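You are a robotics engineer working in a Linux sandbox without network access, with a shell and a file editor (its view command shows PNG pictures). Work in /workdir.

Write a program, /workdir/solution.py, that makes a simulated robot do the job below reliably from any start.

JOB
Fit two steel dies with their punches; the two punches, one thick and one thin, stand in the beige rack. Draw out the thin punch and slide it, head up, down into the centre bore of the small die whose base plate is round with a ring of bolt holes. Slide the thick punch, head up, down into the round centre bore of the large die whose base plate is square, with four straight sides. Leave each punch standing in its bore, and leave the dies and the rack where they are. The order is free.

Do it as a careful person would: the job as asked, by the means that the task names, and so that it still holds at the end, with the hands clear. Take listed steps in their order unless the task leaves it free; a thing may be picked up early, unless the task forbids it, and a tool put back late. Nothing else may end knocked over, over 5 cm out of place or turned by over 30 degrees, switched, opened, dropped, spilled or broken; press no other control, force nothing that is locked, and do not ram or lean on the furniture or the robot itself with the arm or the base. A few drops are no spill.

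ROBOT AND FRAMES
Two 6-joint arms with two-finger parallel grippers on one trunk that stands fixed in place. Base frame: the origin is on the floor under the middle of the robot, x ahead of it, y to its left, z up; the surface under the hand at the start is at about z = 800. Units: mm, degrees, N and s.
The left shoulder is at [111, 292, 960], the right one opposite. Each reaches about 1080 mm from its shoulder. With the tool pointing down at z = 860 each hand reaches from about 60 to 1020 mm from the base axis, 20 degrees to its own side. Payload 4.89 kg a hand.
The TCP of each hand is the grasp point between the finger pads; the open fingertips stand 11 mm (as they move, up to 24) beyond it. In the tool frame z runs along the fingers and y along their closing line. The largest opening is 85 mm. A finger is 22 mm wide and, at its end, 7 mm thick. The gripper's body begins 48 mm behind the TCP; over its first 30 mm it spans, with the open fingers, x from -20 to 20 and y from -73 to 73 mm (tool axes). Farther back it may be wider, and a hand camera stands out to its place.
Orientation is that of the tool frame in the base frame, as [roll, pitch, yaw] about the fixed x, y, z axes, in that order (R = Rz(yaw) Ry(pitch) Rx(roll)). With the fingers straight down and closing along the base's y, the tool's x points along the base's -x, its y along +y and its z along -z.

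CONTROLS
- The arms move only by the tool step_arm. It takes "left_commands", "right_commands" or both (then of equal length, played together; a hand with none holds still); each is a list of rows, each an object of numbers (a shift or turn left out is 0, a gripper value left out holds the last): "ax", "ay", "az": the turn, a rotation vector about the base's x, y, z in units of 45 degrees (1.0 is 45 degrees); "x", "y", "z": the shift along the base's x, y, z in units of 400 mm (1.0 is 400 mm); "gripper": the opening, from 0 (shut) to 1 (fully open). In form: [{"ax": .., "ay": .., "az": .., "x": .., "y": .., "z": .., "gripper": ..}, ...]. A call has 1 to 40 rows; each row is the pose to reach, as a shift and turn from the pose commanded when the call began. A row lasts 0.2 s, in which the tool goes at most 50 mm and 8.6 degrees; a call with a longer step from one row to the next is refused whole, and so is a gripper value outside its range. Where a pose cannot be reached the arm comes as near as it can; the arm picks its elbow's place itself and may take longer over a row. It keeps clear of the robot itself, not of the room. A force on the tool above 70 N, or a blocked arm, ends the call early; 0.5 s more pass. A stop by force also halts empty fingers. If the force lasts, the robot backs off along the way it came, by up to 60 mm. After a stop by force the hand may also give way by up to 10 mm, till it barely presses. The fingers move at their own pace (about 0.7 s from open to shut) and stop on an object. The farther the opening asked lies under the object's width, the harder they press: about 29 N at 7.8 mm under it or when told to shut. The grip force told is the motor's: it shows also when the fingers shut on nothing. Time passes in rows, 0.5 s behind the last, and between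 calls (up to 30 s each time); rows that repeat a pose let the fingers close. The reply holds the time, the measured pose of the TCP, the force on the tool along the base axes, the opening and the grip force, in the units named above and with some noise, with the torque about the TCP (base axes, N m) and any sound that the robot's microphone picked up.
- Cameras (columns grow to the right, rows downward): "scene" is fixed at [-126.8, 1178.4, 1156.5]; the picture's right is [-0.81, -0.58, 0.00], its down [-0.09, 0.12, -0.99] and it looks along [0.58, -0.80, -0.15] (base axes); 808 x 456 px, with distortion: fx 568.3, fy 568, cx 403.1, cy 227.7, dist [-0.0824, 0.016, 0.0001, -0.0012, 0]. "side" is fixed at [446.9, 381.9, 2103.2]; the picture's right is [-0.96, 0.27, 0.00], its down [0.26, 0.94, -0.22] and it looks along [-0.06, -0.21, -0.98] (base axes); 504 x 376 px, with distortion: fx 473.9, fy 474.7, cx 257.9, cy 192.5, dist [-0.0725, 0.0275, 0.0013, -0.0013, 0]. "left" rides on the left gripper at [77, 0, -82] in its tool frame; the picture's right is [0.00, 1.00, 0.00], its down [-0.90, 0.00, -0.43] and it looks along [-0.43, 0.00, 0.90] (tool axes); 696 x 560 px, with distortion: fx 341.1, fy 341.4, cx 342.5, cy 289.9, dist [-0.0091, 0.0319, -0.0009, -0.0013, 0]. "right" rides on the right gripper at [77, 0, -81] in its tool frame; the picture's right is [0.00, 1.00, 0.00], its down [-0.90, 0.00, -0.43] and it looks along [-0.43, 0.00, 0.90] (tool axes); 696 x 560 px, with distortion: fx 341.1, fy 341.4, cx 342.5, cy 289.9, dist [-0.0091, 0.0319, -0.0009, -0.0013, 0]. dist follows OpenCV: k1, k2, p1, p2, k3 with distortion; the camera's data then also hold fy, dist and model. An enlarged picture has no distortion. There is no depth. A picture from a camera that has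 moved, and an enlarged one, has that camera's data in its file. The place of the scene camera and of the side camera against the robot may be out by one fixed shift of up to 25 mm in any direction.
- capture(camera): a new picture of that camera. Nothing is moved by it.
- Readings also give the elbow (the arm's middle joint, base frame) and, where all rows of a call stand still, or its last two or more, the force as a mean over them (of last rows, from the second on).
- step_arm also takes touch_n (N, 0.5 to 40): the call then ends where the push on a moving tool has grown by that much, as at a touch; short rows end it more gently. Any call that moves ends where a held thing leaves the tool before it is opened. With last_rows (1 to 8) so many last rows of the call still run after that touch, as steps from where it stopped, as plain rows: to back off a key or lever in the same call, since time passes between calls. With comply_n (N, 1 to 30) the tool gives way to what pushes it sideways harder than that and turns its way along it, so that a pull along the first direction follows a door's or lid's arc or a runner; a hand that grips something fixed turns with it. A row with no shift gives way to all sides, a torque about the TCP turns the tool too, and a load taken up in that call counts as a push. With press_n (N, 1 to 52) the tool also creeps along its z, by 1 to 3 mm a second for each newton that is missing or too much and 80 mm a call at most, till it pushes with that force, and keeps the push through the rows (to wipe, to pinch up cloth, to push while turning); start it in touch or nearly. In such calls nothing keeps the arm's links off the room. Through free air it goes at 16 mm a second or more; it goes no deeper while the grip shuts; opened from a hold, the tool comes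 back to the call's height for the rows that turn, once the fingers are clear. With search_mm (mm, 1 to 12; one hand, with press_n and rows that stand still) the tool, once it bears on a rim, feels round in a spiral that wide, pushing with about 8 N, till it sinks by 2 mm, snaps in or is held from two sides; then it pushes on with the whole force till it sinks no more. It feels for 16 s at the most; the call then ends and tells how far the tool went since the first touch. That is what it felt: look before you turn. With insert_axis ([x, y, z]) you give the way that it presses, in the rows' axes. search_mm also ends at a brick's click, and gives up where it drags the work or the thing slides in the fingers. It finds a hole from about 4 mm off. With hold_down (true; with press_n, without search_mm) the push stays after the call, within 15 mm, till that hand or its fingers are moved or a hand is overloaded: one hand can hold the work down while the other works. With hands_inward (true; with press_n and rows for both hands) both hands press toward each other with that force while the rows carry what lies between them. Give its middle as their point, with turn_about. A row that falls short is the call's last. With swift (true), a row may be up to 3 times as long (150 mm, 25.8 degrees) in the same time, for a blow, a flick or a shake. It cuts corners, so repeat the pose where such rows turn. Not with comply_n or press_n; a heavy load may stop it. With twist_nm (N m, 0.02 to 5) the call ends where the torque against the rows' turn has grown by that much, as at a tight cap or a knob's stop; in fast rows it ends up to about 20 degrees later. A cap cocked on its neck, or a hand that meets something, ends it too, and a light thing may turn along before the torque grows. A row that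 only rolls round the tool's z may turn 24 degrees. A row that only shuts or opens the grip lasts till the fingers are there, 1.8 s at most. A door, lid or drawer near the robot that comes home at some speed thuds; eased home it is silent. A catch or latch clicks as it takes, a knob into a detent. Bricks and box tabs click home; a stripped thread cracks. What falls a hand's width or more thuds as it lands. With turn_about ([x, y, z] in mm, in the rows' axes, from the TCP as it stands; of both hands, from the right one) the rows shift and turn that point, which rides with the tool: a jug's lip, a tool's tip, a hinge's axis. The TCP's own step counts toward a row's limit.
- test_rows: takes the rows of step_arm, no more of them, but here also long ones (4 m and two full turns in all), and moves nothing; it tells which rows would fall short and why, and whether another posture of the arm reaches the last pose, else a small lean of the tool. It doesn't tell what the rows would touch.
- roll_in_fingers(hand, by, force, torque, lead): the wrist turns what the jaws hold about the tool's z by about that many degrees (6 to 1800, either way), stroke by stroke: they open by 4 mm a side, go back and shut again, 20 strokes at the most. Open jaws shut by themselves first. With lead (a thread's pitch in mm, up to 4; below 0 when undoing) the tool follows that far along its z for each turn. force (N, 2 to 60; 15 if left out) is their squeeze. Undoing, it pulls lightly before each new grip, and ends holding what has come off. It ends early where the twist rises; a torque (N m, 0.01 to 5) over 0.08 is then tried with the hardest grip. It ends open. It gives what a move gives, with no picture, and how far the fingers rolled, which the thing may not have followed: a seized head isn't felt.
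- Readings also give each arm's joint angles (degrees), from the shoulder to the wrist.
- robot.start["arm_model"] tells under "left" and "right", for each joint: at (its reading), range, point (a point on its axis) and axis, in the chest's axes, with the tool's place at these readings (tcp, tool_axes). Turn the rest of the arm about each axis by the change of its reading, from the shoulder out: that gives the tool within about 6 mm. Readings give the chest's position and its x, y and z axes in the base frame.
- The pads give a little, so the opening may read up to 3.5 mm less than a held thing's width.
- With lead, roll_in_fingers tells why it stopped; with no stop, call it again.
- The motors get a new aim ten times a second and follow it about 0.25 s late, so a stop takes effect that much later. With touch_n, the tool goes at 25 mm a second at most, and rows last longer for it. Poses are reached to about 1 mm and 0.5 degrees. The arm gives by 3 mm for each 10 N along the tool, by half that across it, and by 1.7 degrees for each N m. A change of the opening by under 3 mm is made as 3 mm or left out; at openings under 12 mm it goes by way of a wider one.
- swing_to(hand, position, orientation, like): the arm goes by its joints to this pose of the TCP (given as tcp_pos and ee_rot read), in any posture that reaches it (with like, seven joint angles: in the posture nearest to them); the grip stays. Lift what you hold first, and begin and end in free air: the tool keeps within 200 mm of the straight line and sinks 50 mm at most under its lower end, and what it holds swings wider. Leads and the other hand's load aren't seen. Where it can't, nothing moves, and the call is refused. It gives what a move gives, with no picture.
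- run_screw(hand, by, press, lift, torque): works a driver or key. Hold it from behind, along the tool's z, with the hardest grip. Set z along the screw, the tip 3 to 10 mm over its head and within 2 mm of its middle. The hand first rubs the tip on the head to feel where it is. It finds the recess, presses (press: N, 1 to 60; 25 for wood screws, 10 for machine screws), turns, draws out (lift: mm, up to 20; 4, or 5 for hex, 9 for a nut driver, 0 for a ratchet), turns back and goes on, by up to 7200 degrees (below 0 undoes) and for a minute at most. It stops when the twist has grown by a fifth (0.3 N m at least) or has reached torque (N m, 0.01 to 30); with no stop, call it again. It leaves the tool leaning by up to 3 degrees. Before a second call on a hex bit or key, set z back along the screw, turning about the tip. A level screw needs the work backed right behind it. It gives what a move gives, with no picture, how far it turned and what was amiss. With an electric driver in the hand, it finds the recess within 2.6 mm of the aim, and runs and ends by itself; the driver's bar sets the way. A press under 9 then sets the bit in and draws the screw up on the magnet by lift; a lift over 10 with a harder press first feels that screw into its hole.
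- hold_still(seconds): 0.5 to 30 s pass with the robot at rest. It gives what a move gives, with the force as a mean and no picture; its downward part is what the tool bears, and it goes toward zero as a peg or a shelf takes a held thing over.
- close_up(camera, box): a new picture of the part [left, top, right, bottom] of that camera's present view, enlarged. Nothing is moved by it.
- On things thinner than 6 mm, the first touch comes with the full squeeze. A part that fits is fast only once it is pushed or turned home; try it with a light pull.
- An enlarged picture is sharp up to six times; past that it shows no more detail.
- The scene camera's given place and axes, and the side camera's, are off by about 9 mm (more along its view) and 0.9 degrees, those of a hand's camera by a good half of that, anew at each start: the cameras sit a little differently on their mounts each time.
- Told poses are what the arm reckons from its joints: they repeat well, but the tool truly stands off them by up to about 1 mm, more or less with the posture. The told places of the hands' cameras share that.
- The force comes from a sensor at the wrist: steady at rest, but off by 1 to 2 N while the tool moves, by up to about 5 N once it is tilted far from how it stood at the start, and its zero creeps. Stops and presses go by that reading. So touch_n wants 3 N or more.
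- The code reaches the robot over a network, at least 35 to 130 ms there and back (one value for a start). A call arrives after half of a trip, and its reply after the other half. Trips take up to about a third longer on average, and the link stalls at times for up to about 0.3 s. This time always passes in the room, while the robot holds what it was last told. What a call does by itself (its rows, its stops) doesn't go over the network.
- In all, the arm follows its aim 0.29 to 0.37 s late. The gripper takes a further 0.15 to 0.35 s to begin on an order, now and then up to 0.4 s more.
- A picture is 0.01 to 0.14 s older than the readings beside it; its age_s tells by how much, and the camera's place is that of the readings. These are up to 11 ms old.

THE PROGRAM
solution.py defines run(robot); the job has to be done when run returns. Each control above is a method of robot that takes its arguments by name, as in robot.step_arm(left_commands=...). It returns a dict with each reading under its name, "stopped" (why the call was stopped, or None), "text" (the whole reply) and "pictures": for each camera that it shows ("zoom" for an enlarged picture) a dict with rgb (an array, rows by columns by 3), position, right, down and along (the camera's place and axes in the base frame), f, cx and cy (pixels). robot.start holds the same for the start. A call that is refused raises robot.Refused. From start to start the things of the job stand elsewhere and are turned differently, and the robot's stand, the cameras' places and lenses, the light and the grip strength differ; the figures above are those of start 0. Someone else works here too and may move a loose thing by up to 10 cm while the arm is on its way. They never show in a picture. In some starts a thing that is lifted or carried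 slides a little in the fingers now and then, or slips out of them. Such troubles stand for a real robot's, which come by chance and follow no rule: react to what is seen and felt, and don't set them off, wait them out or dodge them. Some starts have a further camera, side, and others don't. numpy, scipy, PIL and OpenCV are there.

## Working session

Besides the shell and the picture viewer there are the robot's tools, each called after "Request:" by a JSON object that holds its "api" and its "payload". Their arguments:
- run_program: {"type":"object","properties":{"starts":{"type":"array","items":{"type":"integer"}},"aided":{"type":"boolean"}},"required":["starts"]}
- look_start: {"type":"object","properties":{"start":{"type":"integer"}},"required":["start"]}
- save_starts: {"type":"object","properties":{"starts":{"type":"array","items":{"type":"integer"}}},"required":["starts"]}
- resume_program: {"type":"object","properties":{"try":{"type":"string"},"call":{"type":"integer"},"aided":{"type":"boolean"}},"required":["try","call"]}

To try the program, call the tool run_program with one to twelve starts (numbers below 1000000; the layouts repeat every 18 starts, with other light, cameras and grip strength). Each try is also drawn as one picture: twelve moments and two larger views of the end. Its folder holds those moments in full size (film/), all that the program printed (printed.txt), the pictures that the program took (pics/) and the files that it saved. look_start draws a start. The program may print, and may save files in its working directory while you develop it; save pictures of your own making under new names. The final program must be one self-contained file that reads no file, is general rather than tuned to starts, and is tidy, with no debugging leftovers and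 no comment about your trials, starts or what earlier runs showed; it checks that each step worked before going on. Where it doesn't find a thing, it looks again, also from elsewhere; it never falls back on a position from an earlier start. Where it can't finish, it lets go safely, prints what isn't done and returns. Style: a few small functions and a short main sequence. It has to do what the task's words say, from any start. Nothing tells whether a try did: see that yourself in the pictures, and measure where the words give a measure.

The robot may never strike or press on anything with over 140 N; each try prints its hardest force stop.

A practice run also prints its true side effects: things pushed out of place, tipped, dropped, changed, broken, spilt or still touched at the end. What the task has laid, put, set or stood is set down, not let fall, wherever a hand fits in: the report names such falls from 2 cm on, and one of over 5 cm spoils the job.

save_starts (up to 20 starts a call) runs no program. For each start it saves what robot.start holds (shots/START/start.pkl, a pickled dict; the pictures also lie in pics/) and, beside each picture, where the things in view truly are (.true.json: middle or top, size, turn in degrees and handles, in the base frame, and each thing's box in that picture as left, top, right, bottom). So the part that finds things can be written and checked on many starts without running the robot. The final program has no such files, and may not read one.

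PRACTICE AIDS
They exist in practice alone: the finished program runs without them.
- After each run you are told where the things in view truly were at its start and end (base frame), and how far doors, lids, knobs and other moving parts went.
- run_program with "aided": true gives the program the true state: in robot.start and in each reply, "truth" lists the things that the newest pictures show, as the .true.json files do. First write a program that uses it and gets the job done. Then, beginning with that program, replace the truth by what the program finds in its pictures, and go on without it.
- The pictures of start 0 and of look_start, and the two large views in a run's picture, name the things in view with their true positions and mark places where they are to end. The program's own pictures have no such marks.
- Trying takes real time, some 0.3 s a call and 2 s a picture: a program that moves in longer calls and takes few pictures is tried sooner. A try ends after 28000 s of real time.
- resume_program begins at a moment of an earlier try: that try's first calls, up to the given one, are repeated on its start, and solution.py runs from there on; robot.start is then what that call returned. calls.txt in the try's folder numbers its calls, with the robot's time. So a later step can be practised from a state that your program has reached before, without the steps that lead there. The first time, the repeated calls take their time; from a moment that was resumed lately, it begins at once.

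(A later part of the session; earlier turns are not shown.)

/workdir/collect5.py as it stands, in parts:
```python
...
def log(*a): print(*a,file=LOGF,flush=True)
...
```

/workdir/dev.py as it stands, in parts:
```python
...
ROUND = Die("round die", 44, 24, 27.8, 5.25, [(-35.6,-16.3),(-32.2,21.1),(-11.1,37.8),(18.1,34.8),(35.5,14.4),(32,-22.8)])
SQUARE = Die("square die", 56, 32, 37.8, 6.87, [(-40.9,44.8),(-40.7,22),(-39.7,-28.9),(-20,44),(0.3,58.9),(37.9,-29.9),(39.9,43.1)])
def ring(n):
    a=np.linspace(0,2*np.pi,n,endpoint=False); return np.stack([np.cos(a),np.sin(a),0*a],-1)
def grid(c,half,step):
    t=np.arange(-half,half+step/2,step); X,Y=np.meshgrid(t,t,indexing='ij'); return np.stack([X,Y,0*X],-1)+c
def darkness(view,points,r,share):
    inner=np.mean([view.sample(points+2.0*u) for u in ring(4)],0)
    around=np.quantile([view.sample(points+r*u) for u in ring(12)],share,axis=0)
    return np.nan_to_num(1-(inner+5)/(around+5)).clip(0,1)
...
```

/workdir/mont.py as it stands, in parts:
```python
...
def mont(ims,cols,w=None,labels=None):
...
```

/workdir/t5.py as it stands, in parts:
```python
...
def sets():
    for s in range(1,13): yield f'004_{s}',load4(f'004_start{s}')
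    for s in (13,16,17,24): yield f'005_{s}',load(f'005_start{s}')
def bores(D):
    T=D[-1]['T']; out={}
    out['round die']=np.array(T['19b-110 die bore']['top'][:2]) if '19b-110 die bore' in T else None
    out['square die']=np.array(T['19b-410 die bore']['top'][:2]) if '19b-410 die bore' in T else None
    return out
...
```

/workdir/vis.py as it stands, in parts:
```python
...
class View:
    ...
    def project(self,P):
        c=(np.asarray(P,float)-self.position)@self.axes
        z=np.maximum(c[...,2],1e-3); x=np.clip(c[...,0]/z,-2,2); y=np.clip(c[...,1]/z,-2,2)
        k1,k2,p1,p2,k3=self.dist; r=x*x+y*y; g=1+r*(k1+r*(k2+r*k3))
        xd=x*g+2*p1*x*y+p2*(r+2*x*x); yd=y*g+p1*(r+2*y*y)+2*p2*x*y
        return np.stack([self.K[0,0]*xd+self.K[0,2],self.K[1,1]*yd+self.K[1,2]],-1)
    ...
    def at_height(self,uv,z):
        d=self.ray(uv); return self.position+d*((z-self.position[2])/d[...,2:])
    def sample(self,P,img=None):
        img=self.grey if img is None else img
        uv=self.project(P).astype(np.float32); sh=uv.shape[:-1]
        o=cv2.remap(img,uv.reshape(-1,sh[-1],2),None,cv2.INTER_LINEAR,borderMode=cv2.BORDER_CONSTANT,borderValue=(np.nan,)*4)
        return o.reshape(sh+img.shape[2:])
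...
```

View /workdir/view/a.png

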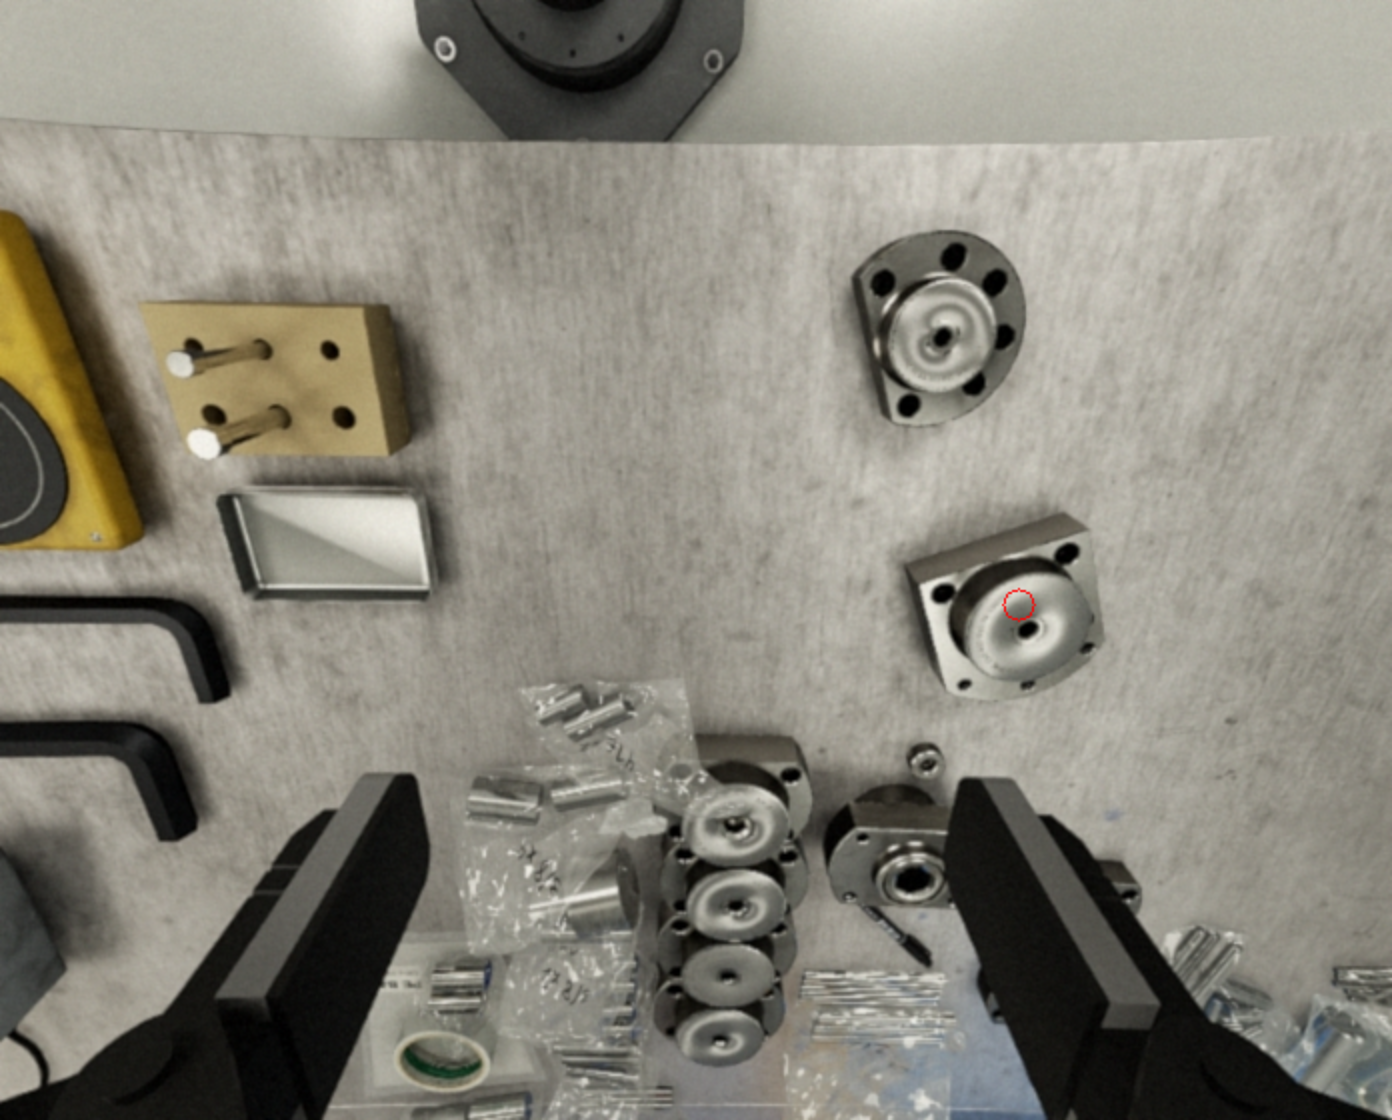

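```bash
cd /workdir; cat >> dev.py <<'E'
def find_die(view,die,c,half,table=800):
    G=grid(np.array([c[0],c[1],table+die.height]),half,1.5)
    dark=darkness(view,G,die.bore+5,0.25)
    peaks=(dark==cv2.dilate(dark,np.ones((9,9))))&(dark>0.3)
    holes=np.array([complex(*h) for h in die.holes])*np.exp(1j*np.radians(np.arange(0,360,2)))[:,None]
    holes=np.stack([holes.real,holes.imag,np.full(holes.shape,die.flange-die.height)],-1)
    face=ring(36)*die.boss*np.array([.5,.65,.8])[:,None,None]
    out=[]
    for p,d in zip(G[peaks],dark[peaks]):
        H=p+holes
        seen=view.at_height(view.project(H),p[2])
        vis=np.linalg.norm(seen-p,axis=-1)>die.boss+2
        s=(darkness(view,H,9.5,0.5).clip(0,0.7)*vis).sum(1)/vis.sum(1).clip(4)/0.7
        f=view.sample(p+face)
        rough=np.nan_to_num(np.abs(np.log((f+5)/(np.roll(f,1,1)+5))),nan=1).mean()
        out.append((s.max()*min(d/0.6,1)-1.0*max(rough-0.1,0)*2,p,d,s.argmax()*2,s.max(),s.mean(),rough))
    out.sort(key=lambda o:-o[0])
    return out
E
cat > t7.py <<'E'
from t5 import *
for n,D in sets():
    B=bores(D)
    for d in D:
        if d['tag'] not in('survey','above die','overdie','top1','top4'): continue
        v=View(d['pic']); line=n+' '+d['tag']
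        for die in(ROUND,SQUARE):
            o=find_die(v,die,(500,d['tcp'][1]),400)
            b=B[die.name]
            tr=[x for x in o if np.linalg.norm(x[1][:2]-b)<23]; fa=[x for x in o if np.linalg.norm(x[1][:2]-b)>=23]
            f=lambda x:'%.2f (d %.2f s %.2f m %.2f r %.2f)'%(x[0],x[2],*x[4:])
            line+=f" | {f(tr[0]) if tr else None} F {f(fa[0]) if fa else None} {fa[0][1][:2].round() if fa else None}"
        print(line)
E
python t7.py
```

```text
004_1 survey | 1.00 (d 0.94 s 1.00 m 0.36 r 0.03) F 0.78 (d 0.96 s 0.78 m 0.44 r 0.04) [522. 270.] | 1.00 (d 0.95 s 1.00 m 0.17 r 0.04) F 0.71 (d 0.77 s 0.85 m 0.26 r 0.17) [764. 226.]
004_1 above die | 1.00 (d 0.97 s 1.00 m 0.35 r 0.04) F 0.46 (d 0.94 s 0.46 m 0.25 r 0.04) [541. 291.] | 0.65 (d 0.94 s 0.65 m 0.14 r 0.03) F 0.46 (d 0.86 s 0.46 m 0.08 r 0.09) [ 390. -158.]
004_1 above die | None F 0.43 (d 0.93 s 0.43 m 0.16 r 0.08) [552. 233.] | 1.00 (d 0.95 s 1.00 m 0.18 r 0.07) F 0.34 (d 0.93 s 0.38 m 0.09 r 0.12) [544. 232.]
004_2 survey | 1.00 (d 0.96 s 1.00 m 0.36 r 0.04) F 0.74 (d 0.81 s 0.74 m 0.38 r 0.07) [698.  83.] | 1.00 (d 0.97 s 1.00 m 0.15 r 0.02) F 0.70 (d 0.54 s 0.82 m 0.28 r 0.12) [757. 176.]
004_2 above die | 1.00 (d 0.97 s 1.00 m 0.35 r 0.02) F 0.55 (d 0.96 s 0.55 m 0.33 r 0.02) [514. 269.] | 0.69 (d 0.96 s 0.69 m 0.09 r 0.07) F 0.18 (d 0.95 s 0.44 m 0.14 r 0.23) [366.  88.]
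004_2 above die | None F 0.51 (d 0.97 s 0.51 m 0.27 r 0.04) [499. 261.] | 0.85 (d 0.97 s 0.85 m 0.13 r 0.05) F 0.60 (d 0.79 s 0.73 m 0.13 r 0.16) [804. 267.]
004_3 survey | 1.00 (d 0.94 s 1.00 m 0.36 r 0.04) F 0.63 (d 0.97 s 0.63 m 0.44 r 0.03) [422. 306.] | 0.97 (d 0.97 s 0.97 m 0.16 r 0.02) F 0.83 (d 0.63 s 0.91 m 0.29 r 0.14) [802. 224.]
004_3 above die | 1.00 (d 0.95 s 1.00 m 0.40 r 0.05) F 0.56 (d 0.96 s 0.56 m 0.37 r 0.04) [430. 308.] | 0.77 (d 0.96 s 0.77 m 0.12 r 0.03) F 0.27 (d 0.65 s 0.27 m 0.07 r 0.09) [462. 292.]
004_3 above die | 0.94 (d 0.75 s 1.00 m 0.35 r 0.13) F 0.56 (d 0.98 s 0.70 m 0.24 r 0.17) [397. 130.] | 0.98 (d 0.97 s 0.98 m 0.22 r 0.07) F 0.36 (d 0.78 s 0.71 m 0.18 r 0.28) [614. 281.]
004_4 survey | 1.00 (d 0.94 s 1.00 m 0.36 r 0.06) F 0.64 (d 0.95 s 0.66 m 0.33 r 0.11) [733. 141.] | 1.00 (d 0.95 s 1.00 m 0.13 r 0.04) F 0.61 (d 0.93 s 0.61 m 0.21 r 0.06) [798. 144.]
004_4 above die | 1.00 (d 0.95 s 1.00 m 0.37 r 0.06) F 0.55 (d 0.95 s 0.55 m 0.34 r 0.05) [540. 377.] | 0.50 (d 0.95 s 0.50 m 0.11 r 0.05) F 0.41 (d 0.64 s 0.41 m 0.12 r 0.06) [644.  70.]
004_4 above die | None F 0.52 (d 0.95 s 0.52 m 0.24 r 0.07) [534. 373.] | 0.88 (d 0.96 s 0.88 m 0.19 r 0.08) F 0.40 (d 0.70 s 0.40 m 0.10 r 0.05) [780. 449.]
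004_5 survey | 1.00 (d 0.97 s 1.00 m 0.38 r 0.02) F 0.73 (d 0.83 s 0.73 m 0.31 r 0.07) [694. 137.] | 0.87 (d 0.96 s 0.87 m 0.17 r 0.02) F 0.79 (d 0.69 s 0.93 m 0.26 r 0.17) [751. 230.]
004_5 above die | 0.95 (d 0.96 s 0.95 m 0.40 r 0.05) F 0.43 (d 0.79 s 0.43 m 0.13 r 0.08) [ 392. -159.] | None F 0.37 (d 0.82 s 0.37 m 0.08 r 0.09) [ 354. -117.]
004_5 above die | None F 0.36 (d 0.39 s 0.56 m 0.14 r 0.07) [616. 395.] | 0.80 (d 0.97 s 0.80 m 0.19 r 0.08) F 0.54 (d 0.59 s 0.77 m 0.17 r 0.21) [698. 327.]
004_6 survey | 1.00 (d 0.96 s 1.00 m 0.37 r 0.02) F 0.63 (d 0.76 s 0.63 m 0.33 r 0.06) [686.  78.] | 0.95 (d 0.97 s 0.95 m 0.19 r 0.03) F 0.73 (d 0.54 s 0.83 m 0.27 r 0.11) [744. 172.]
004_6 above die | 0.94 (d 0.96 s 0.94 m 0.38 r 0.04) F 0.71 (d 0.97 s 0.71 m 0.42 r 0.03) [400. 147.] | 0.91 (d 0.97 s 0.91 m 0.16 r 0.03) F 0.36 (d 0.74 s 0.57 m 0.17 r 0.21) [434. -27.]
004_6 above die | 0.96 (d 0.80 s 1.00 m 0.33 r 0.12) F 0.56 (d 0.66 s 0.84 m 0.50 r 0.24) [361.  -8.] | 0.93 (d 0.97 s 0.93 m 0.18 r 0.07) F 0.54 (d 0.97 s 0.58 m 0.10 r 0.12) [330.  -6.]
004_7 survey | 1.00 (d 0.97 s 1.00 m 0.34 r 0.04) F 0.56 (d 0.67 s 0.56 m 0.23 r 0.08) [858. 172.] | 0.98 (d 0.96 s 0.98 m 0.18 r 0.04) F 0.76 (d 0.94 s 0.76 m 0.17 r 0.06) [856.  85.]
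004_7 above die | 1.00 (d 0.95 s 1.00 m 0.41 r 0.04) F 0.52 (d 0.60 s 0.52 m 0.15 r 0.08) [ 494. -180.] | 0.02 (d 0.92 s 0.59 m 0.08 r 0.39) F 0.42 (d 0.80 s 0.44 m 0.12 r 0.11) [ 484. -209.]
004_7 above die | -0.74 (d 0.84 s 0.27 m 0.06 r 0.61) F 0.64 (d 0.54 s 0.71 m 0.23 r 0.08) [636. 136.] | 0.99 (d 0.96 s 0.99 m 0.17 r 0.08) F 0.35 (d 0.96 s 0.39 m 0.08 r 0.12) [440. 142.]
004_8 survey | 1.00 (d 0.89 s 1.00 m 0.34 r 0.03) F 0.66 (d 0.97 s 0.66 m 0.38 r 0.03) [492. 304.] | 1.00 (d 0.96 s 1.00 m 0.15 r 0.03) F 0.92 (d 0.67 s 0.92 m 0.31 r 0.10) [836. 177.]
004_8 above die | 1.00 (d 0.97 s 1.00 m 0.33 r 0.03) F 0.41 (d 0.57 s 0.45 m 0.10 r 0.11) [ 496. -167.] | None F 0.52 (d 0.72 s 0.52 m 0.10 r 0.09) [ 499. -192.]
004_8 above die | None F 0.45 (d 0.95 s 0.54 m 0.17 r 0.14) [536. 279.] | 1.00 (d 0.97 s 1.00 m 0.14 r 0.09) F 0.45 (d 0.71 s 0.47 m 0.09 r 0.11) [760. 383.]
004_9 survey | 1.00 (d 0.97 s 1.00 m 0.36 r 0.04) F 0.74 (d 0.97 s 0.74 m 0.52 r 0.03) [548. 322.] | 0.99 (d 0.97 s 0.99 m 0.14 r 0.02) F 0.66 (d 0.51 s 0.81 m 0.29 r 0.12) [810. 175.]
004_9 above die | 1.00 (d 0.97 s 1.00 m 0.34 r 0.03) F 0.53 (d 0.96 s 0.53 m 0.25 r 0.02) [559. 339.] | 0.75 (d 0.97 s 0.75 m 0.10 r 0.03) F 0.38 (d 0.77 s 0.61 m 0.14 r 0.22) [499.  33.]
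004_9 above die | None F 0.54 (d 0.92 s 0.54 m 0.18 r 0.09) [750.  66.] | 0.71 (d 0.97 s 0.71 m 0.17 r 0.05) F 0.44 (d 0.93 s 0.44 m 0.10 r 0.09) [734.  80.]
004_10 survey | 1.00 (d 0.97 s 1.00 m 0.36 r 0.02) F 0.66 (d 0.95 s 0.66 m 0.40 r 0.03) [614. 123.] | 1.00 (d 0.95 s 1.00 m 0.18 r 0.03) F 0.49 (d 0.91 s 0.49 m 0.18 r 0.05) [858.  90.]
004_10 above die | 1.00 (d 0.97 s 1.00 m 0.40 r 0.03) F 0.27 (d 0.96 s 0.35 m 0.12 r 0.14) [451. 105.] | 0.01 (d 0.64 s 0.42 m 0.12 r 0.31) F 0.18 (d 0.34 s 0.32 m 0.10 r 0.10) [350. 148.]
004_10 above die | None F 0.45 (d 0.93 s 0.58 m 0.25 r 0.16) [896. 131.] | 0.80 (d 0.96 s 0.80 m 0.16 r 0.06) F 0.36 (d 0.76 s 0.36 m 0.10 r 0.10) [709. 211.]
004_11 survey | 0.99 (d 0.96 s 0.99 m 0.45 r 0.04) F 0.73 (d 0.95 s 0.73 m 0.45 r 0.04) [596. 374.] | 0.88 (d 0.95 s 0.88 m 0.16 r 0.04) F 0.50 (d 0.92 s 0.50 m 0.15 r 0.06) [838. 191.]
004_11 above die | 1.00 (d 0.97 s 1.00 m 0.36 r 0.02) F 0.36 (d 0.96 s 0.46 m 0.22 r 0.15) [606. 370.] | 0.34 (d 0.96 s 0.54 m 0.10 r 0.20) F 0.23 (d 0.77 s 0.54 m 0.12 r 0.25) [506. 252.]
004_11 above die | None F 0.60 (d 0.91 s 0.61 m 0.24 r 0.11) [762. 170.] | 0.94 (d 0.95 s 0.94 m 0.22 r 0.06) F 0.55 (d 0.92 s 0.55 m 0.15 r 0.07) [748. 182.]
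004_12 survey | 1.00 (d 0.96 s 1.00 m 0.36 r 0.04) F 0.58 (d 0.89 s 0.58 m 0.28 r 0.08) [784. 129.] | 1.00 (d 0.96 s 1.00 m 0.13 r 0.06) F 0.69 (d 0.51 s 0.82 m 0.30 r 0.11) [836. 218.]
004_12 above die | 1.00 (d 0.97 s 1.00 m 0.41 r 0.04) F 0.55 (d 0.86 s 0.55 m 0.20 r 0.03) [496. -87.] | 0.57 (d 0.96 s 0.60 m 0.11 r 0.11) F 0.38 (d 0.82 s 0.38 m 0.11 r 0.04) [850. 148.]
004_12 above die | None F 0.40 (d 0.93 s 0.40 m 0.11 r 0.07) [612. 377.] | 0.87 (d 0.97 s 0.87 m 0.15 r 0.07) F 0.43 (d 0.92 s 0.44 m 0.11 r 0.11) [608. 374.]
005_13 survey | 1.00 (d 0.95 s 1.00 m 0.36 r 0.05) F 0.67 (d 0.96 s 0.67 m 0.31 r 0.03) [524. 281.] | 1.00 (d 0.96 s 1.00 m 0.18 r 0.03) F 0.75 (d 0.95 s 0.75 m 0.20 r 0.06) [808. 132.]
005_13 survey | 1.00 (d 0.95 s 1.00 m 0.36 r 0.03) F 0.64 (d 0.97 s 0.64 m 0.41 r 0.01) [530. 289.] | 1.00 (d 0.97 s 1.00 m 0.14 r 0.01) F 0.62 (d 0.94 s 0.62 m 0.13 r 0.04) [811. 131.]
005_13 top4 | None F 0.25 (d 0.40 s 0.37 m 0.15 r 0.10) [530. 320.] | 0.86 (d 0.95 s 0.86 m 0.20 r 0.08) F 0.38 (d 0.95 s 0.38 m 0.10 r 0.09) [565. 289.]
005_13 top1 | 1.00 (d 0.95 s 1.00 m 0.38 r 0.06) F 0.39 (d 0.96 s 0.40 m 0.15 r 0.10) [500. 118.] | None F 0.11 (d 0.91 s 0.42 m 0.09 r 0.25) [556.  65.]
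005_13 overdie | 1.00 (d 0.97 s 1.00 m 0.40 r 0.05) F 0.58 (d 0.95 s 0.58 m 0.19 r 0.02) [848. 416.] | 1.00 (d 0.98 s 1.00 m 0.15 r 0.00) F 0.46 (d 0.97 s 0.46 m 0.11 r 0.10) [564. 271.]
005_13 overdie | 0.95 (d 0.76 s 1.00 m 0.29 r 0.13) F 0.54 (d 0.45 s 0.72 m 0.28 r 0.06) [710. 223.] | 0.87 (d 0.96 s 0.87 m 0.16 r 0.05) F 0.47 (d 0.75 s 0.76 m 0.18 r 0.24) [727. 252.]
005_16 survey | 1.00 (d 0.97 s 1.00 m 0.43 r 0.03) F 0.73 (d 0.76 s 0.73 m 0.27 r 0.04) [858. 424.] | 1.00 (d 0.96 s 1.00 m 0.25 r 0.05) F 0.80 (d 0.93 s 0.80 m 0.19 r 0.02) [841. 135.]
005_16 survey | 0.98 (d 0.95 s 0.98 m 0.43 r 0.05) F 0.66 (d 0.95 s 0.66 m 0.37 r 0.05) [478. 313.] | 0.75 (d 0.95 s 0.75 m 0.16 r 0.04) F 0.56 (d 0.72 s 0.63 m 0.18 r 0.14) [889. 157.]
005_16 top4 | None F 0.26 (d 0.94 s 0.29 m 0.10 r 0.12) [523. 305.] | 1.00 (d 0.95 s 1.00 m 0.24 r 0.06) F 0.10 (d 0.93 s 0.25 m 0.07 r 0.17) [472. 258.]
005_16 top1 | 1.00 (d 0.94 s 1.00 m 0.37 r 0.07) F 0.30 (d 0.96 s 0.36 m 0.13 r 0.13) [379. 105.] | None F 0.06 (d 0.96 s 0.26 m 0.06 r 0.20) [376. 110.]
005_16 overdie | 1.00 (d 0.97 s 1.00 m 0.33 r 0.03) F 0.66 (d 0.95 s 0.66 m 0.45 r 0.06) [484. 310.] | 0.57 (d 0.95 s 0.57 m 0.11 r 0.05) F 0.27 (d 0.47 s 0.40 m 0.10 r 0.12) [508. 283.]
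005_16 overdie | None F 0.45 (d 0.62 s 0.73 m 0.28 r 0.24) [780. 306.] | 0.87 (d 0.96 s 0.87 m 0.22 r 0.07) F 0.43 (d 0.76 s 0.68 m 0.12 r 0.22) [782. 302.]
005_17 survey | 0.95 (d 0.57 s 1.00 m 0.27 r 0.02) F 0.61 (d 0.94 s 0.61 m 0.36 r 0.03) [541. 134.] | 0.94 (d 0.95 s 0.94 m 0.14 r 0.03) F 0.59 (d 0.76 s 0.59 m 0.16 r 0.04) [856.  78.]
005_17 survey | 0.95 (d 0.75 s 0.95 m 0.32 r 0.04) F 0.68 (d 0.92 s 0.68 m 0.52 r 0.02) [542. 142.] | 1.00 (d 0.91 s 1.00 m 0.17 r 0.02) F 0.51 (d 0.50 s 0.68 m 0.16 r 0.13) [896.  94.]
005_17 top4 | None F 0.23 (d 0.95 s 0.23 m 0.08 r 0.07) [577. 157.] | 0.74 (d 0.95 s 0.74 m 0.16 r 0.06) F 0.39 (d 0.95 s 0.39 m 0.09 r 0.07) [576. 159.]
005_17 top1 | 1.00 (d 0.95 s 1.00 m 0.36 r 0.05) F 0.43 (d 0.91 s 0.45 m 0.17 r 0.11) [628. -84.] | None F 0.07 (d 0.92 s 0.24 m 0.07 r 0.18) [626. -81.]
005_17 overdie | 1.00 (d 0.95 s 1.00 m 0.41 r 0.04) F 0.45 (d 0.95 s 0.45 m 0.14 r 0.08) [582. 148.] | 0.42 (d 0.96 s 0.98 m 0.12 r 0.38) F 0.34 (d 0.95 s 0.43 m 0.09 r 0.15) [578. 138.]
005_17 overdie | 0.50 (d 0.67 s 0.59 m 0.21 r 0.14) F 0.46 (d 0.96 s 0.46 m 0.25 r 0.02) [540. 141.] | 0.94 (d 0.96 s 0.94 m 0.13 r 0.05) F 0.35 (d 0.57 s 0.68 m 0.16 r 0.24) [712. 111.]
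005_24 survey | 1.00 (d 0.97 s 1.00 m 0.36 r 0.03) F 0.76 (d 0.88 s 0.76 m 0.25 r 0.04) [841. 366.] | 1.00 (d 0.96 s 1.00 m 0.22 r 0.06) F 0.75 (d 0.95 s 0.75 m 0.18 r 0.02) [830.  88.]
005_24 survey | 1.00 (d 0.95 s 1.00 m 0.37 r 0.04) F 0.57 (d 0.90 s 0.57 m 0.31 r 0.09) [690.  82.] | 1.00 (d 0.97 s 1.00 m 0.18 r 0.04) F 0.61 (d 0.92 s 0.61 m 0.18 r 0.06) [752.  82.]
005_24 top4 | None F 0.26 (d 0.96 s 0.26 m 0.08 r 0.09) [452. 166.] | 0.99 (d 0.96 s 1.00 m 0.18 r 0.10) F 0.30 (d 0.93 s 0.47 m 0.13 r 0.18) [373. 117.]
005_24 top1 | 1.00 (d 0.95 s 1.00 m 0.36 r 0.08) F 0.29 (d 0.95 s 0.35 m 0.13 r 0.13) [354. -16.] | None F 0.05 (d 0.90 s 0.38 m 0.09 r 0.27) [364.  45.]
005_24 overdie | 1.00 (d 0.95 s 1.00 m 0.36 r 0.06) F 0.47 (d 0.96 s 0.47 m 0.21 r 0.04) [410. 130.] | 1.00 (d 0.96 s 1.00 m 0.20 r 0.05) F 0.49 (d 0.61 s 0.50 m 0.15 r 0.11) [436. 146.]
005_24 overdie | 0.88 (d 0.88 s 1.00 m 0.31 r 0.16) F 0.62 (d 0.96 s 0.62 m 0.35 r 0.05) [412. 135.] | 0.83 (d 0.97 s 0.89 m 0.18 r 0.13) F 0.42 (d 0.75 s 0.42 m 0.11 r 0.07) [690. 202.]
```

```bash
cd /workdir; cat > t8.py <<'E'
from t5 import *; from mont import mont
ims=[]
for n,D in sets():
    B=bores(D)
    if n not in('005_13','005_17','004_9','004_5','004_10','004_2','005_24','005_16'): continue
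    d=[d for d in D if d['tag'] in('top4','above die')][-1]
    v=View(d['pic']); die=SQUARE
    o=find_die(v,die,B[die.name],30)[0]
    p=o[1]; h=np.array([complex(*h) for h in die.holes])*np.exp(1j*np.radians(o[3]))
    H=p+np.stack([h.real,h.imag,np.full(h.shape,die.flange-die.height)],-1)
    G=grid(p+[0,0,die.flange-die.height],80,1/3)
    im=np.nan_to_num(v.sample(G,v.rgb)).astype(np.uint8)[...,::-1].copy()
    dk=darkness(v,H[None],9.5,0.5)[0]
    for q,k in zip(h,dk):
        c=(int((q.imag+80)*3),int((q.real+80)*3)); cv2.circle(im,c,6,(0,0,255),1);cv2.circle(im,c,28,(0,255,0),1); cv2.putText(im,'%.2f'%k,c,0,0.5,(0,255,255),1)
    ims.append(im)
cv2.imwrite('view/a.png',mont(ims,4))
E
python t8.py
```

```text
(no output)
```

View /workdir/view/a.png

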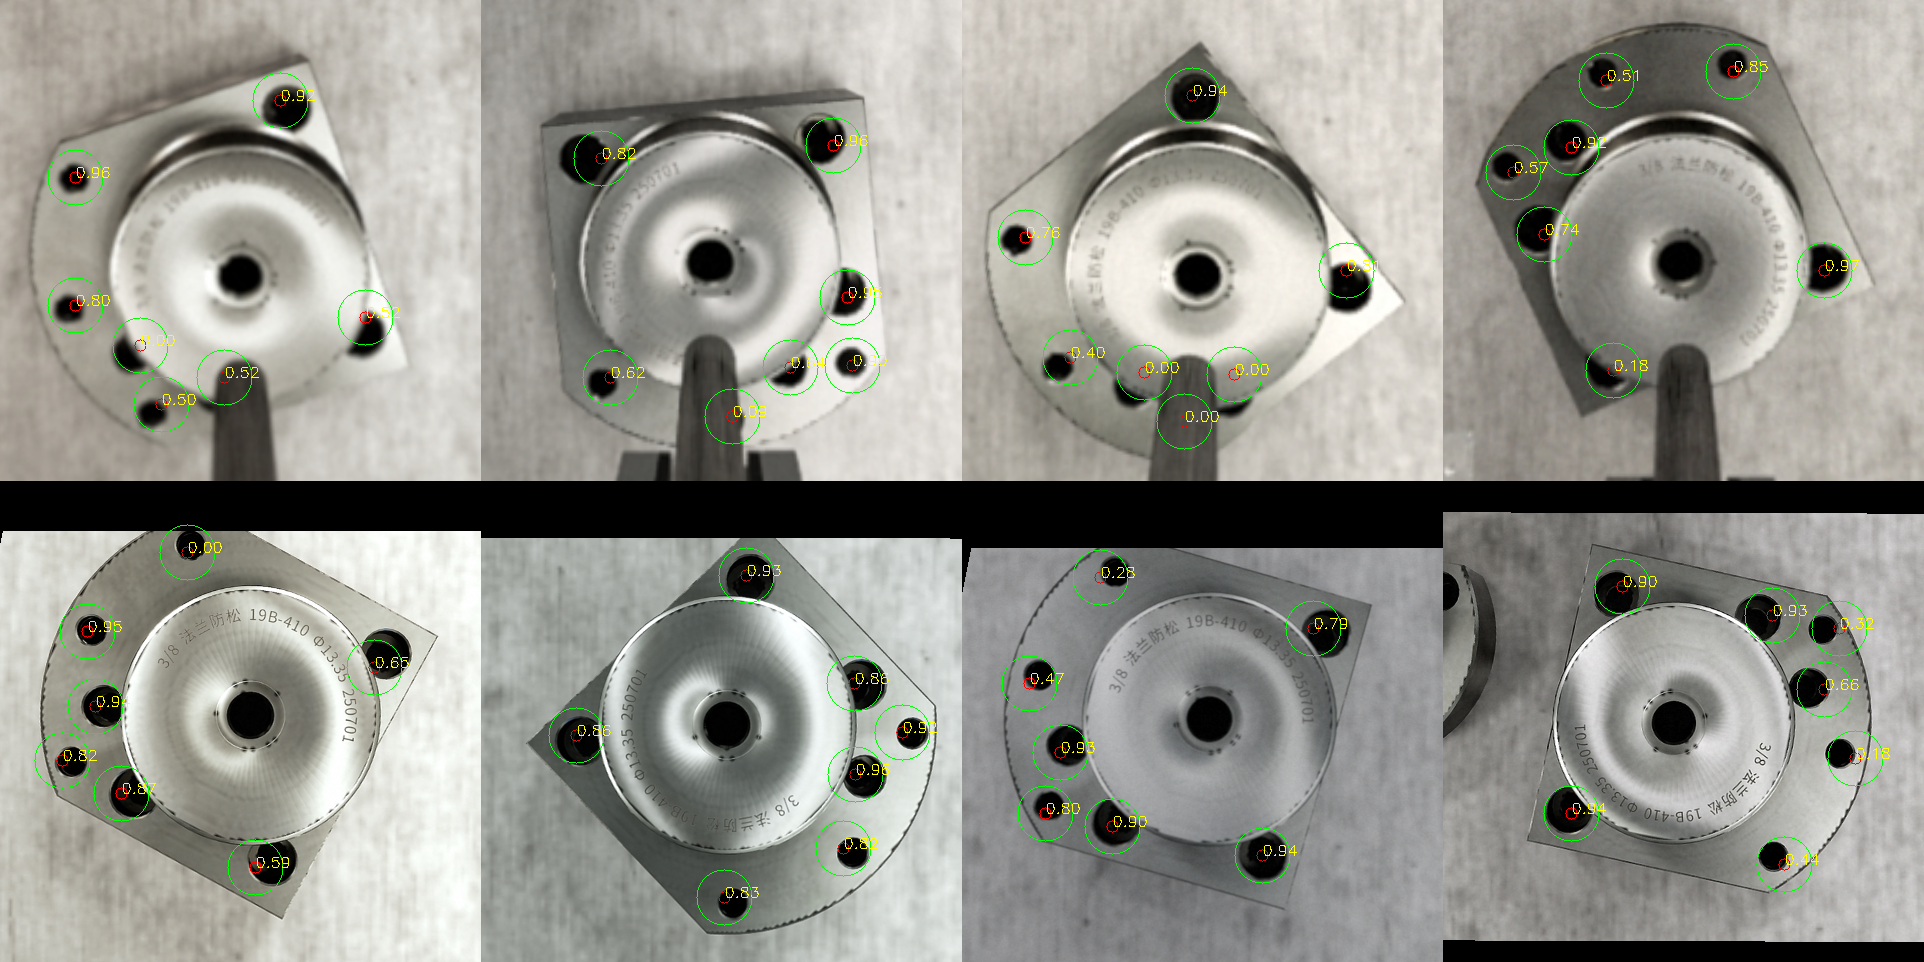

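```bash
cd /workdir; cat >> dev.py <<'E'
def find_die(view,die,c,half,table=800):
    G=grid(np.array([c[0],c[1],table+die.height]),half,1.0)
    dark=cv2.GaussianBlur(darkness(view,G,die.bore+5,0.25),(0,0),2)
    peaks=(dark==cv2.dilate(dark,np.ones((13,13))))&(dark>0.3)
    turns=np.outer([.95,1,1.05],np.exp(1j*np.radians(np.arange(0,360,3)))).ravel()
    holes=np.outer(turns,[complex(*h) for h in die.holes])
    holes=np.stack([holes.real,holes.imag,np.full(holes.shape,die.flange-die.height)],-1)
    face=ring(36)*die.boss*np.array([.5,.65,.8])[:,None,None]
    out=[]
    for p,d in zip(G[peaks],dark[peaks]):
        f=view.sample(p+face)
        rough=np.nan_to_num(np.abs(np.log((f+5)/(np.roll(f,1,1)+5))),nan=1).mean()
        if rough>0.12: continue
        H=p+holes
        seen=view.at_height(view.project(H),p[2])
        vis=np.linalg.norm(seen-p,axis=-1)>die.boss+2
        k=darkness(view,H,10,0.5)
        s=(k.clip(0,0.8)*vis).sum(1)/vis.sum(1).clip(4)/0.8
        out.append((s.max()*min(d/0.5,1)-0.5*s.mean()*0,p,d,s.argmax()%120*3,s.max(),s.mean(),rough))
    out.sort(key=lambda o:-o[0])
    return out
E
cat > t7.py <<'E'
from t5 import *
for n,D in sets():
    B=bores(D)
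    for d in D:
        if d['tag'] not in('survey','top1','top4'): continue
        v=View(d['pic']); line=n+' '+d['tag']
        for die in(ROUND,SQUARE):
            o=find_die(v,die,(500,d['tcp'][1]),400)
            b=B[die.name]
            tr=[x for x in o if np.linalg.norm(x[1][:2]-b)<23]; fa=[x for x in o if np.linalg.norm(x[1][:2]-b)>=23]
            f=lambda x:'%.2f (d%.2f)'%(x[0],x[2])
            line+=f" | {f(tr[0]) if tr else None} F {f(fa[0]) if fa else None} {fa[0][1][:2].round() if fa else None}"
        print(line)
E
time python t7.py
```

```text
004_1 survey | 1.00 (d0.80) F 0.79 (d0.89) [522. 272.] | 1.00 (d0.89) F 0.56 (d0.87) [859. 134.]
004_2 survey | 1.00 (d0.76) F 0.66 (d0.84) [501. 263.] | 1.00 (d0.83) F 0.56 (d0.73) [848.  85.]
004_3 survey | 1.00 (d0.78) F 0.64 (d0.90) [421. 305.] | 1.00 (d0.91) F 0.53 (d0.80) [893. 133.]
004_4 survey | 1.00 (d0.80) F 0.73 (d0.89) [536. 378.] | 1.00 (d0.89) F 0.67 (d0.88) [876. 143.]
004_5 survey | 1.00 (d0.80) F 0.73 (d0.90) [451. 349.] | 0.98 (d0.90) F 0.58 (d0.80) [763. 142.]
004_6 survey | 1.00 (d0.77) F 0.58 (d0.57) [686.  77.] | 1.00 (d0.91) F 0.63 (d0.38) [744. 172.]
004_7 survey | 1.00 (d0.79) F 0.65 (d0.86) [872.  80.] | 1.00 (d0.92) F 0.71 (d0.86) [856.  82.]
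004_8 survey | 1.00 (d0.63) F 0.71 (d0.87) [493. 305.] | 1.00 (d0.87) F 0.84 (d0.48) [836. 177.]
004_9 survey | 1.00 (d0.81) F 0.74 (d0.89) [547. 324.] | 1.00 (d0.89) F 0.67 (d0.39) [810. 175.]
004_10 survey | 1.00 (d0.81) F 0.64 (d0.81) [792.  84.] | 1.00 (d0.87) F 0.57 (d0.77) [858.  90.]
004_11 survey | 1.00 (d0.79) F 0.69 (d0.85) [594. 375.] | 0.90 (d0.85) F 0.48 (d0.81) [838. 191.]
004_12 survey | 1.00 (d0.76) F 0.61 (d0.86) [620. 325.] | 1.00 (d0.85) F 0.66 (d0.36) [837. 218.]
005_13 survey | 1.00 (d0.76) F 0.63 (d0.86) [823. 126.] | 1.00 (d0.91) F 0.77 (d0.84) [887. 126.]
005_13 survey | 1.00 (d0.70) F 0.66 (d0.87) [825. 136.] | 1.00 (d0.91) F 0.66 (d0.85) [889. 126.]
005_13 top4 | None F 0.21 (d0.90) [568. 290.] | 0.86 (d0.92) F 0.37 (d0.90) [565. 290.]
005_13 top1 | 1.00 (d0.85) F 0.40 (d0.88) [502. 116.] | None F None None
005_16 survey | 1.00 (d0.83) F 0.56 (d0.58) [857. 423.] | 1.00 (d0.91) F 0.78 (d0.81) [841. 135.]
005_16 survey | 1.00 (d0.79) F 0.62 (d0.88) [477. 314.] | 0.79 (d0.88) F 0.61 (d0.84) [767. 141.]
005_16 top4 | None F 0.08 (d0.91) [468. 301.] | 1.00 (d0.92) F None None
005_16 top1 | 1.00 (d0.86) F None None | None F None None
005_17 survey | 0.77 (d0.38) F 0.57 (d0.82) [540. 134.] | 0.93 (d0.83) F 0.47 (d0.63) [855.  79.]
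005_17 survey | 0.95 (d0.56) F 0.74 (d0.73) [543. 142.] | 0.95 (d0.73) F 0.48 (d0.63) [855.  78.]
005_17 top4 | None F 0.21 (d0.87) [508. 178.] | 0.96 (d0.93) F 0.38 (d0.90) [577. 158.]
005_17 top1 | 1.00 (d0.83) F 0.43 (d0.83) [625. -81.] | None F None None
005_24 survey | 1.00 (d0.75) F 0.71 (d0.52) [759. 252.] | 1.00 (d0.91) F 0.75 (d0.87) [831.  89.]
005_24 survey | 1.00 (d0.79) F 0.84 (d0.91) [410. 131.] | 1.00 (d0.91) F 0.59 (d0.85) [753.  80.]
005_24 top4 | None F 0.32 (d0.91) [411. 134.] | 1.00 (d0.93) F None None
005_24 top1 | 1.00 (d0.85) F None None | None F None None
real	0m26.414s
user	0m22.869s
sys	0m4.989s
```

```bash
cd /workdir; cat > t9.py <<'E'
from t5 import *
np.set_printoptions(precision=2,suppress=True,linewidth=200)
for n,D in sets():
    v0=View(D[0]['pic']); px=v0.rgb.reshape(-1,3); px=px[(px.max(1)<250)&(px.min(1)>50)]
    white=np.median(px/px.mean(1,keepdims=True),0)
    line=f'{n} w{white}'
    for d in D:
        if d['tag'] not in('survey','rack','above rack'): continue
        v=View(d['pic']); C=np.array(d['T']['punch rack']['centre'])+[0,0,18]
        c=v.sample(grid(C,25,2),v.rgb).reshape(-1,3)/white
        if np.isnan(c).any(): continue
        y=1-c[:,2]/c[:,:2].mean(1)
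        line+=f" | {d['tag'][:2]} y{np.percentile(y,[35,50,90])} g{np.median(c[:,1]/c[:,0]):.2f} v{np.median(c[:,0]):.0f}"
    c=v0.sample(grid(np.array([480,150,800]),120,2),v0.rgb).reshape(-1,3)/white; c=c[c.min(1)>40]; y=1-c[:,2]/c[:,:2].mean(1)
    print(line,'table',np.percentile(y,[1,50,99]))
E
python t9.py
```

```text
004_1 w[1.06 1.02 0.92] | su y[0.3  0.3  0.42] g0.90 v157 | ab y[0.3  0.31 0.35] g0.90 v155 | ab y[0.28 0.29 0.34] g0.92 v176 table [-0.06  0.01  0.11]
004_2 w[1.04 1.01 0.96] | ab y[0.27 0.28 0.33] g0.92 v188 | ab y[0.25 0.26 0.32] g0.93 v206 table [-0.05  0.01  0.08]
004_3 w[1.03 1.01 0.97] | su y[0.26 0.27 0.37] g0.92 v177 | ab y[0.26 0.27 0.32] g0.92 v178 | ab y[0.25 0.25 0.31] g0.92 v174 table [-0.02  0.    0.04]
004_4 w[1.04 1.04 0.92] | su y[0.3  0.31 0.45] g0.90 v147 | ab y[0.3  0.3  0.36] g0.90 v171 | ab y[0.29 0.29 0.35] g0.91 v186 table [-0.03  0.    0.08]
004_5 w[1.02 1.01 0.97] | su y[0.27 0.29 0.38] g0.92 v168 | ab y[0.26 0.27 0.34] g0.92 v175 | ab y[nan nan nan] gnan v193 table [-0.01 -0.    0.03]/workdir/t9.py:12: RuntimeWarning: invalid value encountered in divide
  y=1-c[:,2]/c[:,:2].mean(1)
/workdir/t9.py:13: RuntimeWarning: invalid value encountered in divide
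  line+=f" | {d['tag'][:2]} y{np.percentile(y,[35,50,90])} g{np.median(c[:,1]/c[:,0]):.2f} v{np.median(c[:,0]):.0f}"
Traceback (most recent call last):
  File "/workdir/t9.py", line 9, in <module>
    v=View(d['pic']); C=np.array(d['T']['punch rack']['centre'])+[0,0,18]
                                 ~~~~~~^^^^^^^^^^^^^^
KeyError: 'punch rack'
```

```bash
cd /workdir; sed -i "s/np.array(d\['T'\]\['punch rack'\]\['centre'\])/np.array(D[-1]['T']['punch rack']['centre'])/; s/c\[:,:2\].mean(1)/(c[:,:2].mean(1)+1e-3)/" t9.py; python t9.py | tail -11
```

```text
004_6 w[1. 1. 1.] | ab y[0.2  0.22 0.29] g0.93 v212 | ab y[0.19 0.2  0.28] g0.94 v228 table [-0.02  0.    0.03]
004_7 w[1.02 1.01 0.98] | su y[0.26 0.27 0.42] g0.92 v189 | ab y[0.29 0.3  0.35] g0.90 v161 | ab y[0.27 0.28 0.34] g0.91 v180 table [-0.02  0.    0.05]
004_8 w[0.97 1.02 1.01] | su y[0.28 0.29 0.37] g0.91 v174 | ab y[0.28 0.29 0.35] g0.90 v172 | ab y[0.27 0.28 0.34] g0.92 v191 table [-0.02 -0.    0.04]
004_9 w[1.03 1.01 0.96] | su y[0.25 0.26 0.37] g0.92 v194 | ab y[0.26 0.27 0.33] g0.92 v197 | ab y[0.24 0.24 0.32] gnan v205 table [-0.02  0.    0.07]
004_10 w[1.03 1.01 0.96] | su y[0.28 0.29 0.38] g0.90 v158 | ab y[0.28 0.29 0.34] g0.90 v168 | ab y[0.27 0.27 0.32] g0.92 v184 table [-0.02  0.    0.08]
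004_11 w[1.04 1.02 0.95] | su y[0.3  0.31 0.36] g0.90 v153 | ab y[0.3  0.31 0.34] g0.90 v153 | ab y[0.28 0.29 0.32] g0.91 v171 table [-0.02  0.    0.04]
004_12 w[0.98 1.01 1.01] | su y[0.22 0.23 0.34] g0.93 v185 | ab y[0.24 0.25 0.32] g0.92 v176 | ab y[0.22 0.23 0.32] g0.93 v195 table [-0.02 -0.    0.03]
005_13 w[1.02 1.02 0.97] | su y[0.29 0.3  0.37] g0.91 v190 | ra y[0.27 0.28 0.32] g0.92 v205 | ra y[0.25 0.26 0.3 ] g0.93 v218 table [-0.02  0.02  0.13]
005_16 w[0.99 1.02 0.99] | su y[0.29 0.3  0.34] g0.90 v160 | ra y[0.29 0.3  0.32] g0.90 v165 | ra y[0.28 0.29 0.31] g0.91 v159 table [-0.01  0.01  0.04]
005_17 w[0.99 1.   1.01] | su y[0.25 0.26 0.35] g0.91 v136 | ra y[0.25 0.26 0.3 ] g0.92 v143 | ra y[0.24 0.25 0.29] g0.92 v135 table [-0.02 -0.    0.04]
005_24 w[1.01 1.   0.99] | su y[0.26 0.27 0.33] g0.92 v167 | ra y[0.23 0.24 0.29] g0.93 v177 | ra y[0.21 0.22 0.26] g0.94 v203 table [-0.02  0.01  0.06]/workdir/t9.py:13: RuntimeWarning: invalid value encountered in divide
  line+=f" | {d['tag'][:2]} y{np.percentile(y,[35,50,90])} g{np.median(c[:,1]/c[:,0]):.2f} v{np.median(c[:,0]):.0f}"
/workdir/t9.py:13: RuntimeWarning: divide by zero encountered in divide
  line+=f" | {d['tag'][:2]} y{np.percentile(y,[35,50,90])} g{np.median(c[:,1]/c[:,0]):.2f} v{np.median(c[:,0]):.0f}"
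```

```bash
cd /workdir; sed -n '28,40p' runs/005_start16/calls.txt | cut -c1-400; ls runs/005_start16/pics | head -20; cat runs/005_start16/pics/0*zoom.json | head -c 400; grep -h search runs/*/log.txt | head -5; grep -h "stopped in row" runs/005*/log.txt | cut -c1-330 | head -5
```

```text
28 36.0 s step_arm
29 36.1 s close_up
30 38.4 s step_arm
31 38.5 s close_up
32 39.6 s step_arm
33 39.7 s close_up
34 41.1 s step_arm
35 41.2 s capture
36 44.5 s step_arm
37 46.9 s step_arm
38 48.6 s step_arm
39 49.9 s step_arm
40 50.0 s close_up
000_left.json
000_left.png
000_right.json
000_right.png
000_scene.json
000_scene.png
000_side.json
000_side.png
003_left.json
003_left.png
006_left.json
006_left.png
008_zoom.json
008_zoom.png
011_zoom.json
011_zoom.png
013_zoom.json
013_zoom.png
015_zoom.json
015_zoom.png
{"position": [467.2, 298.1, 1067.7], "right": [0.0019, 1.0, 0.0006], "down": [0.903, -0.002, 0.4298], "along": [0.4298, -0.0003, -0.903], "f": 763.1, "cx": 349.4, "cy": 641.2, "age_s": 0.093}{"position": [338.5, 104.9, 1055.4], "right": [0.0018, 1.0, 0.0012], "down": [0.9027, -0.0021, 0.4303], "along": [0.4303, 0.0003, -0.9027], "f": 763.1, "cx": 349.4, "cy": 642.1, "age_s": 0.08}{"position": [261search stopped in row 3 (left hand): it sank and bears again, or is held from two sides; the commanded pose is now the measured one
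move left [338. 105. 870.] err [0.2 0.1 1.4] [ 0.1  0.1 -0. ] F [0.0, 0.3, 0.5] w 9.2 28.7 t 58.8 stopped in row 8 (left hand): the force on the tool changed by as much as was asked; the commanded pose now lies on the row's line, as far along as the tool got
move left [607.  -48.  902.5] err [ 0.1  0.3 12.4] [-0.   0.  -0.1] F [0.5, -0.3, 0.7] w 9.2 44.0 t 51.4 stopped in row 4 (left hand): the force on the tool changed by as much as was asked; the commanded pose now lies on the row's line, as far along as the tool got
search stopped in row 3 (left hand): it sank and bears again, or is held from two sides; the commanded pose is now the measured one
```

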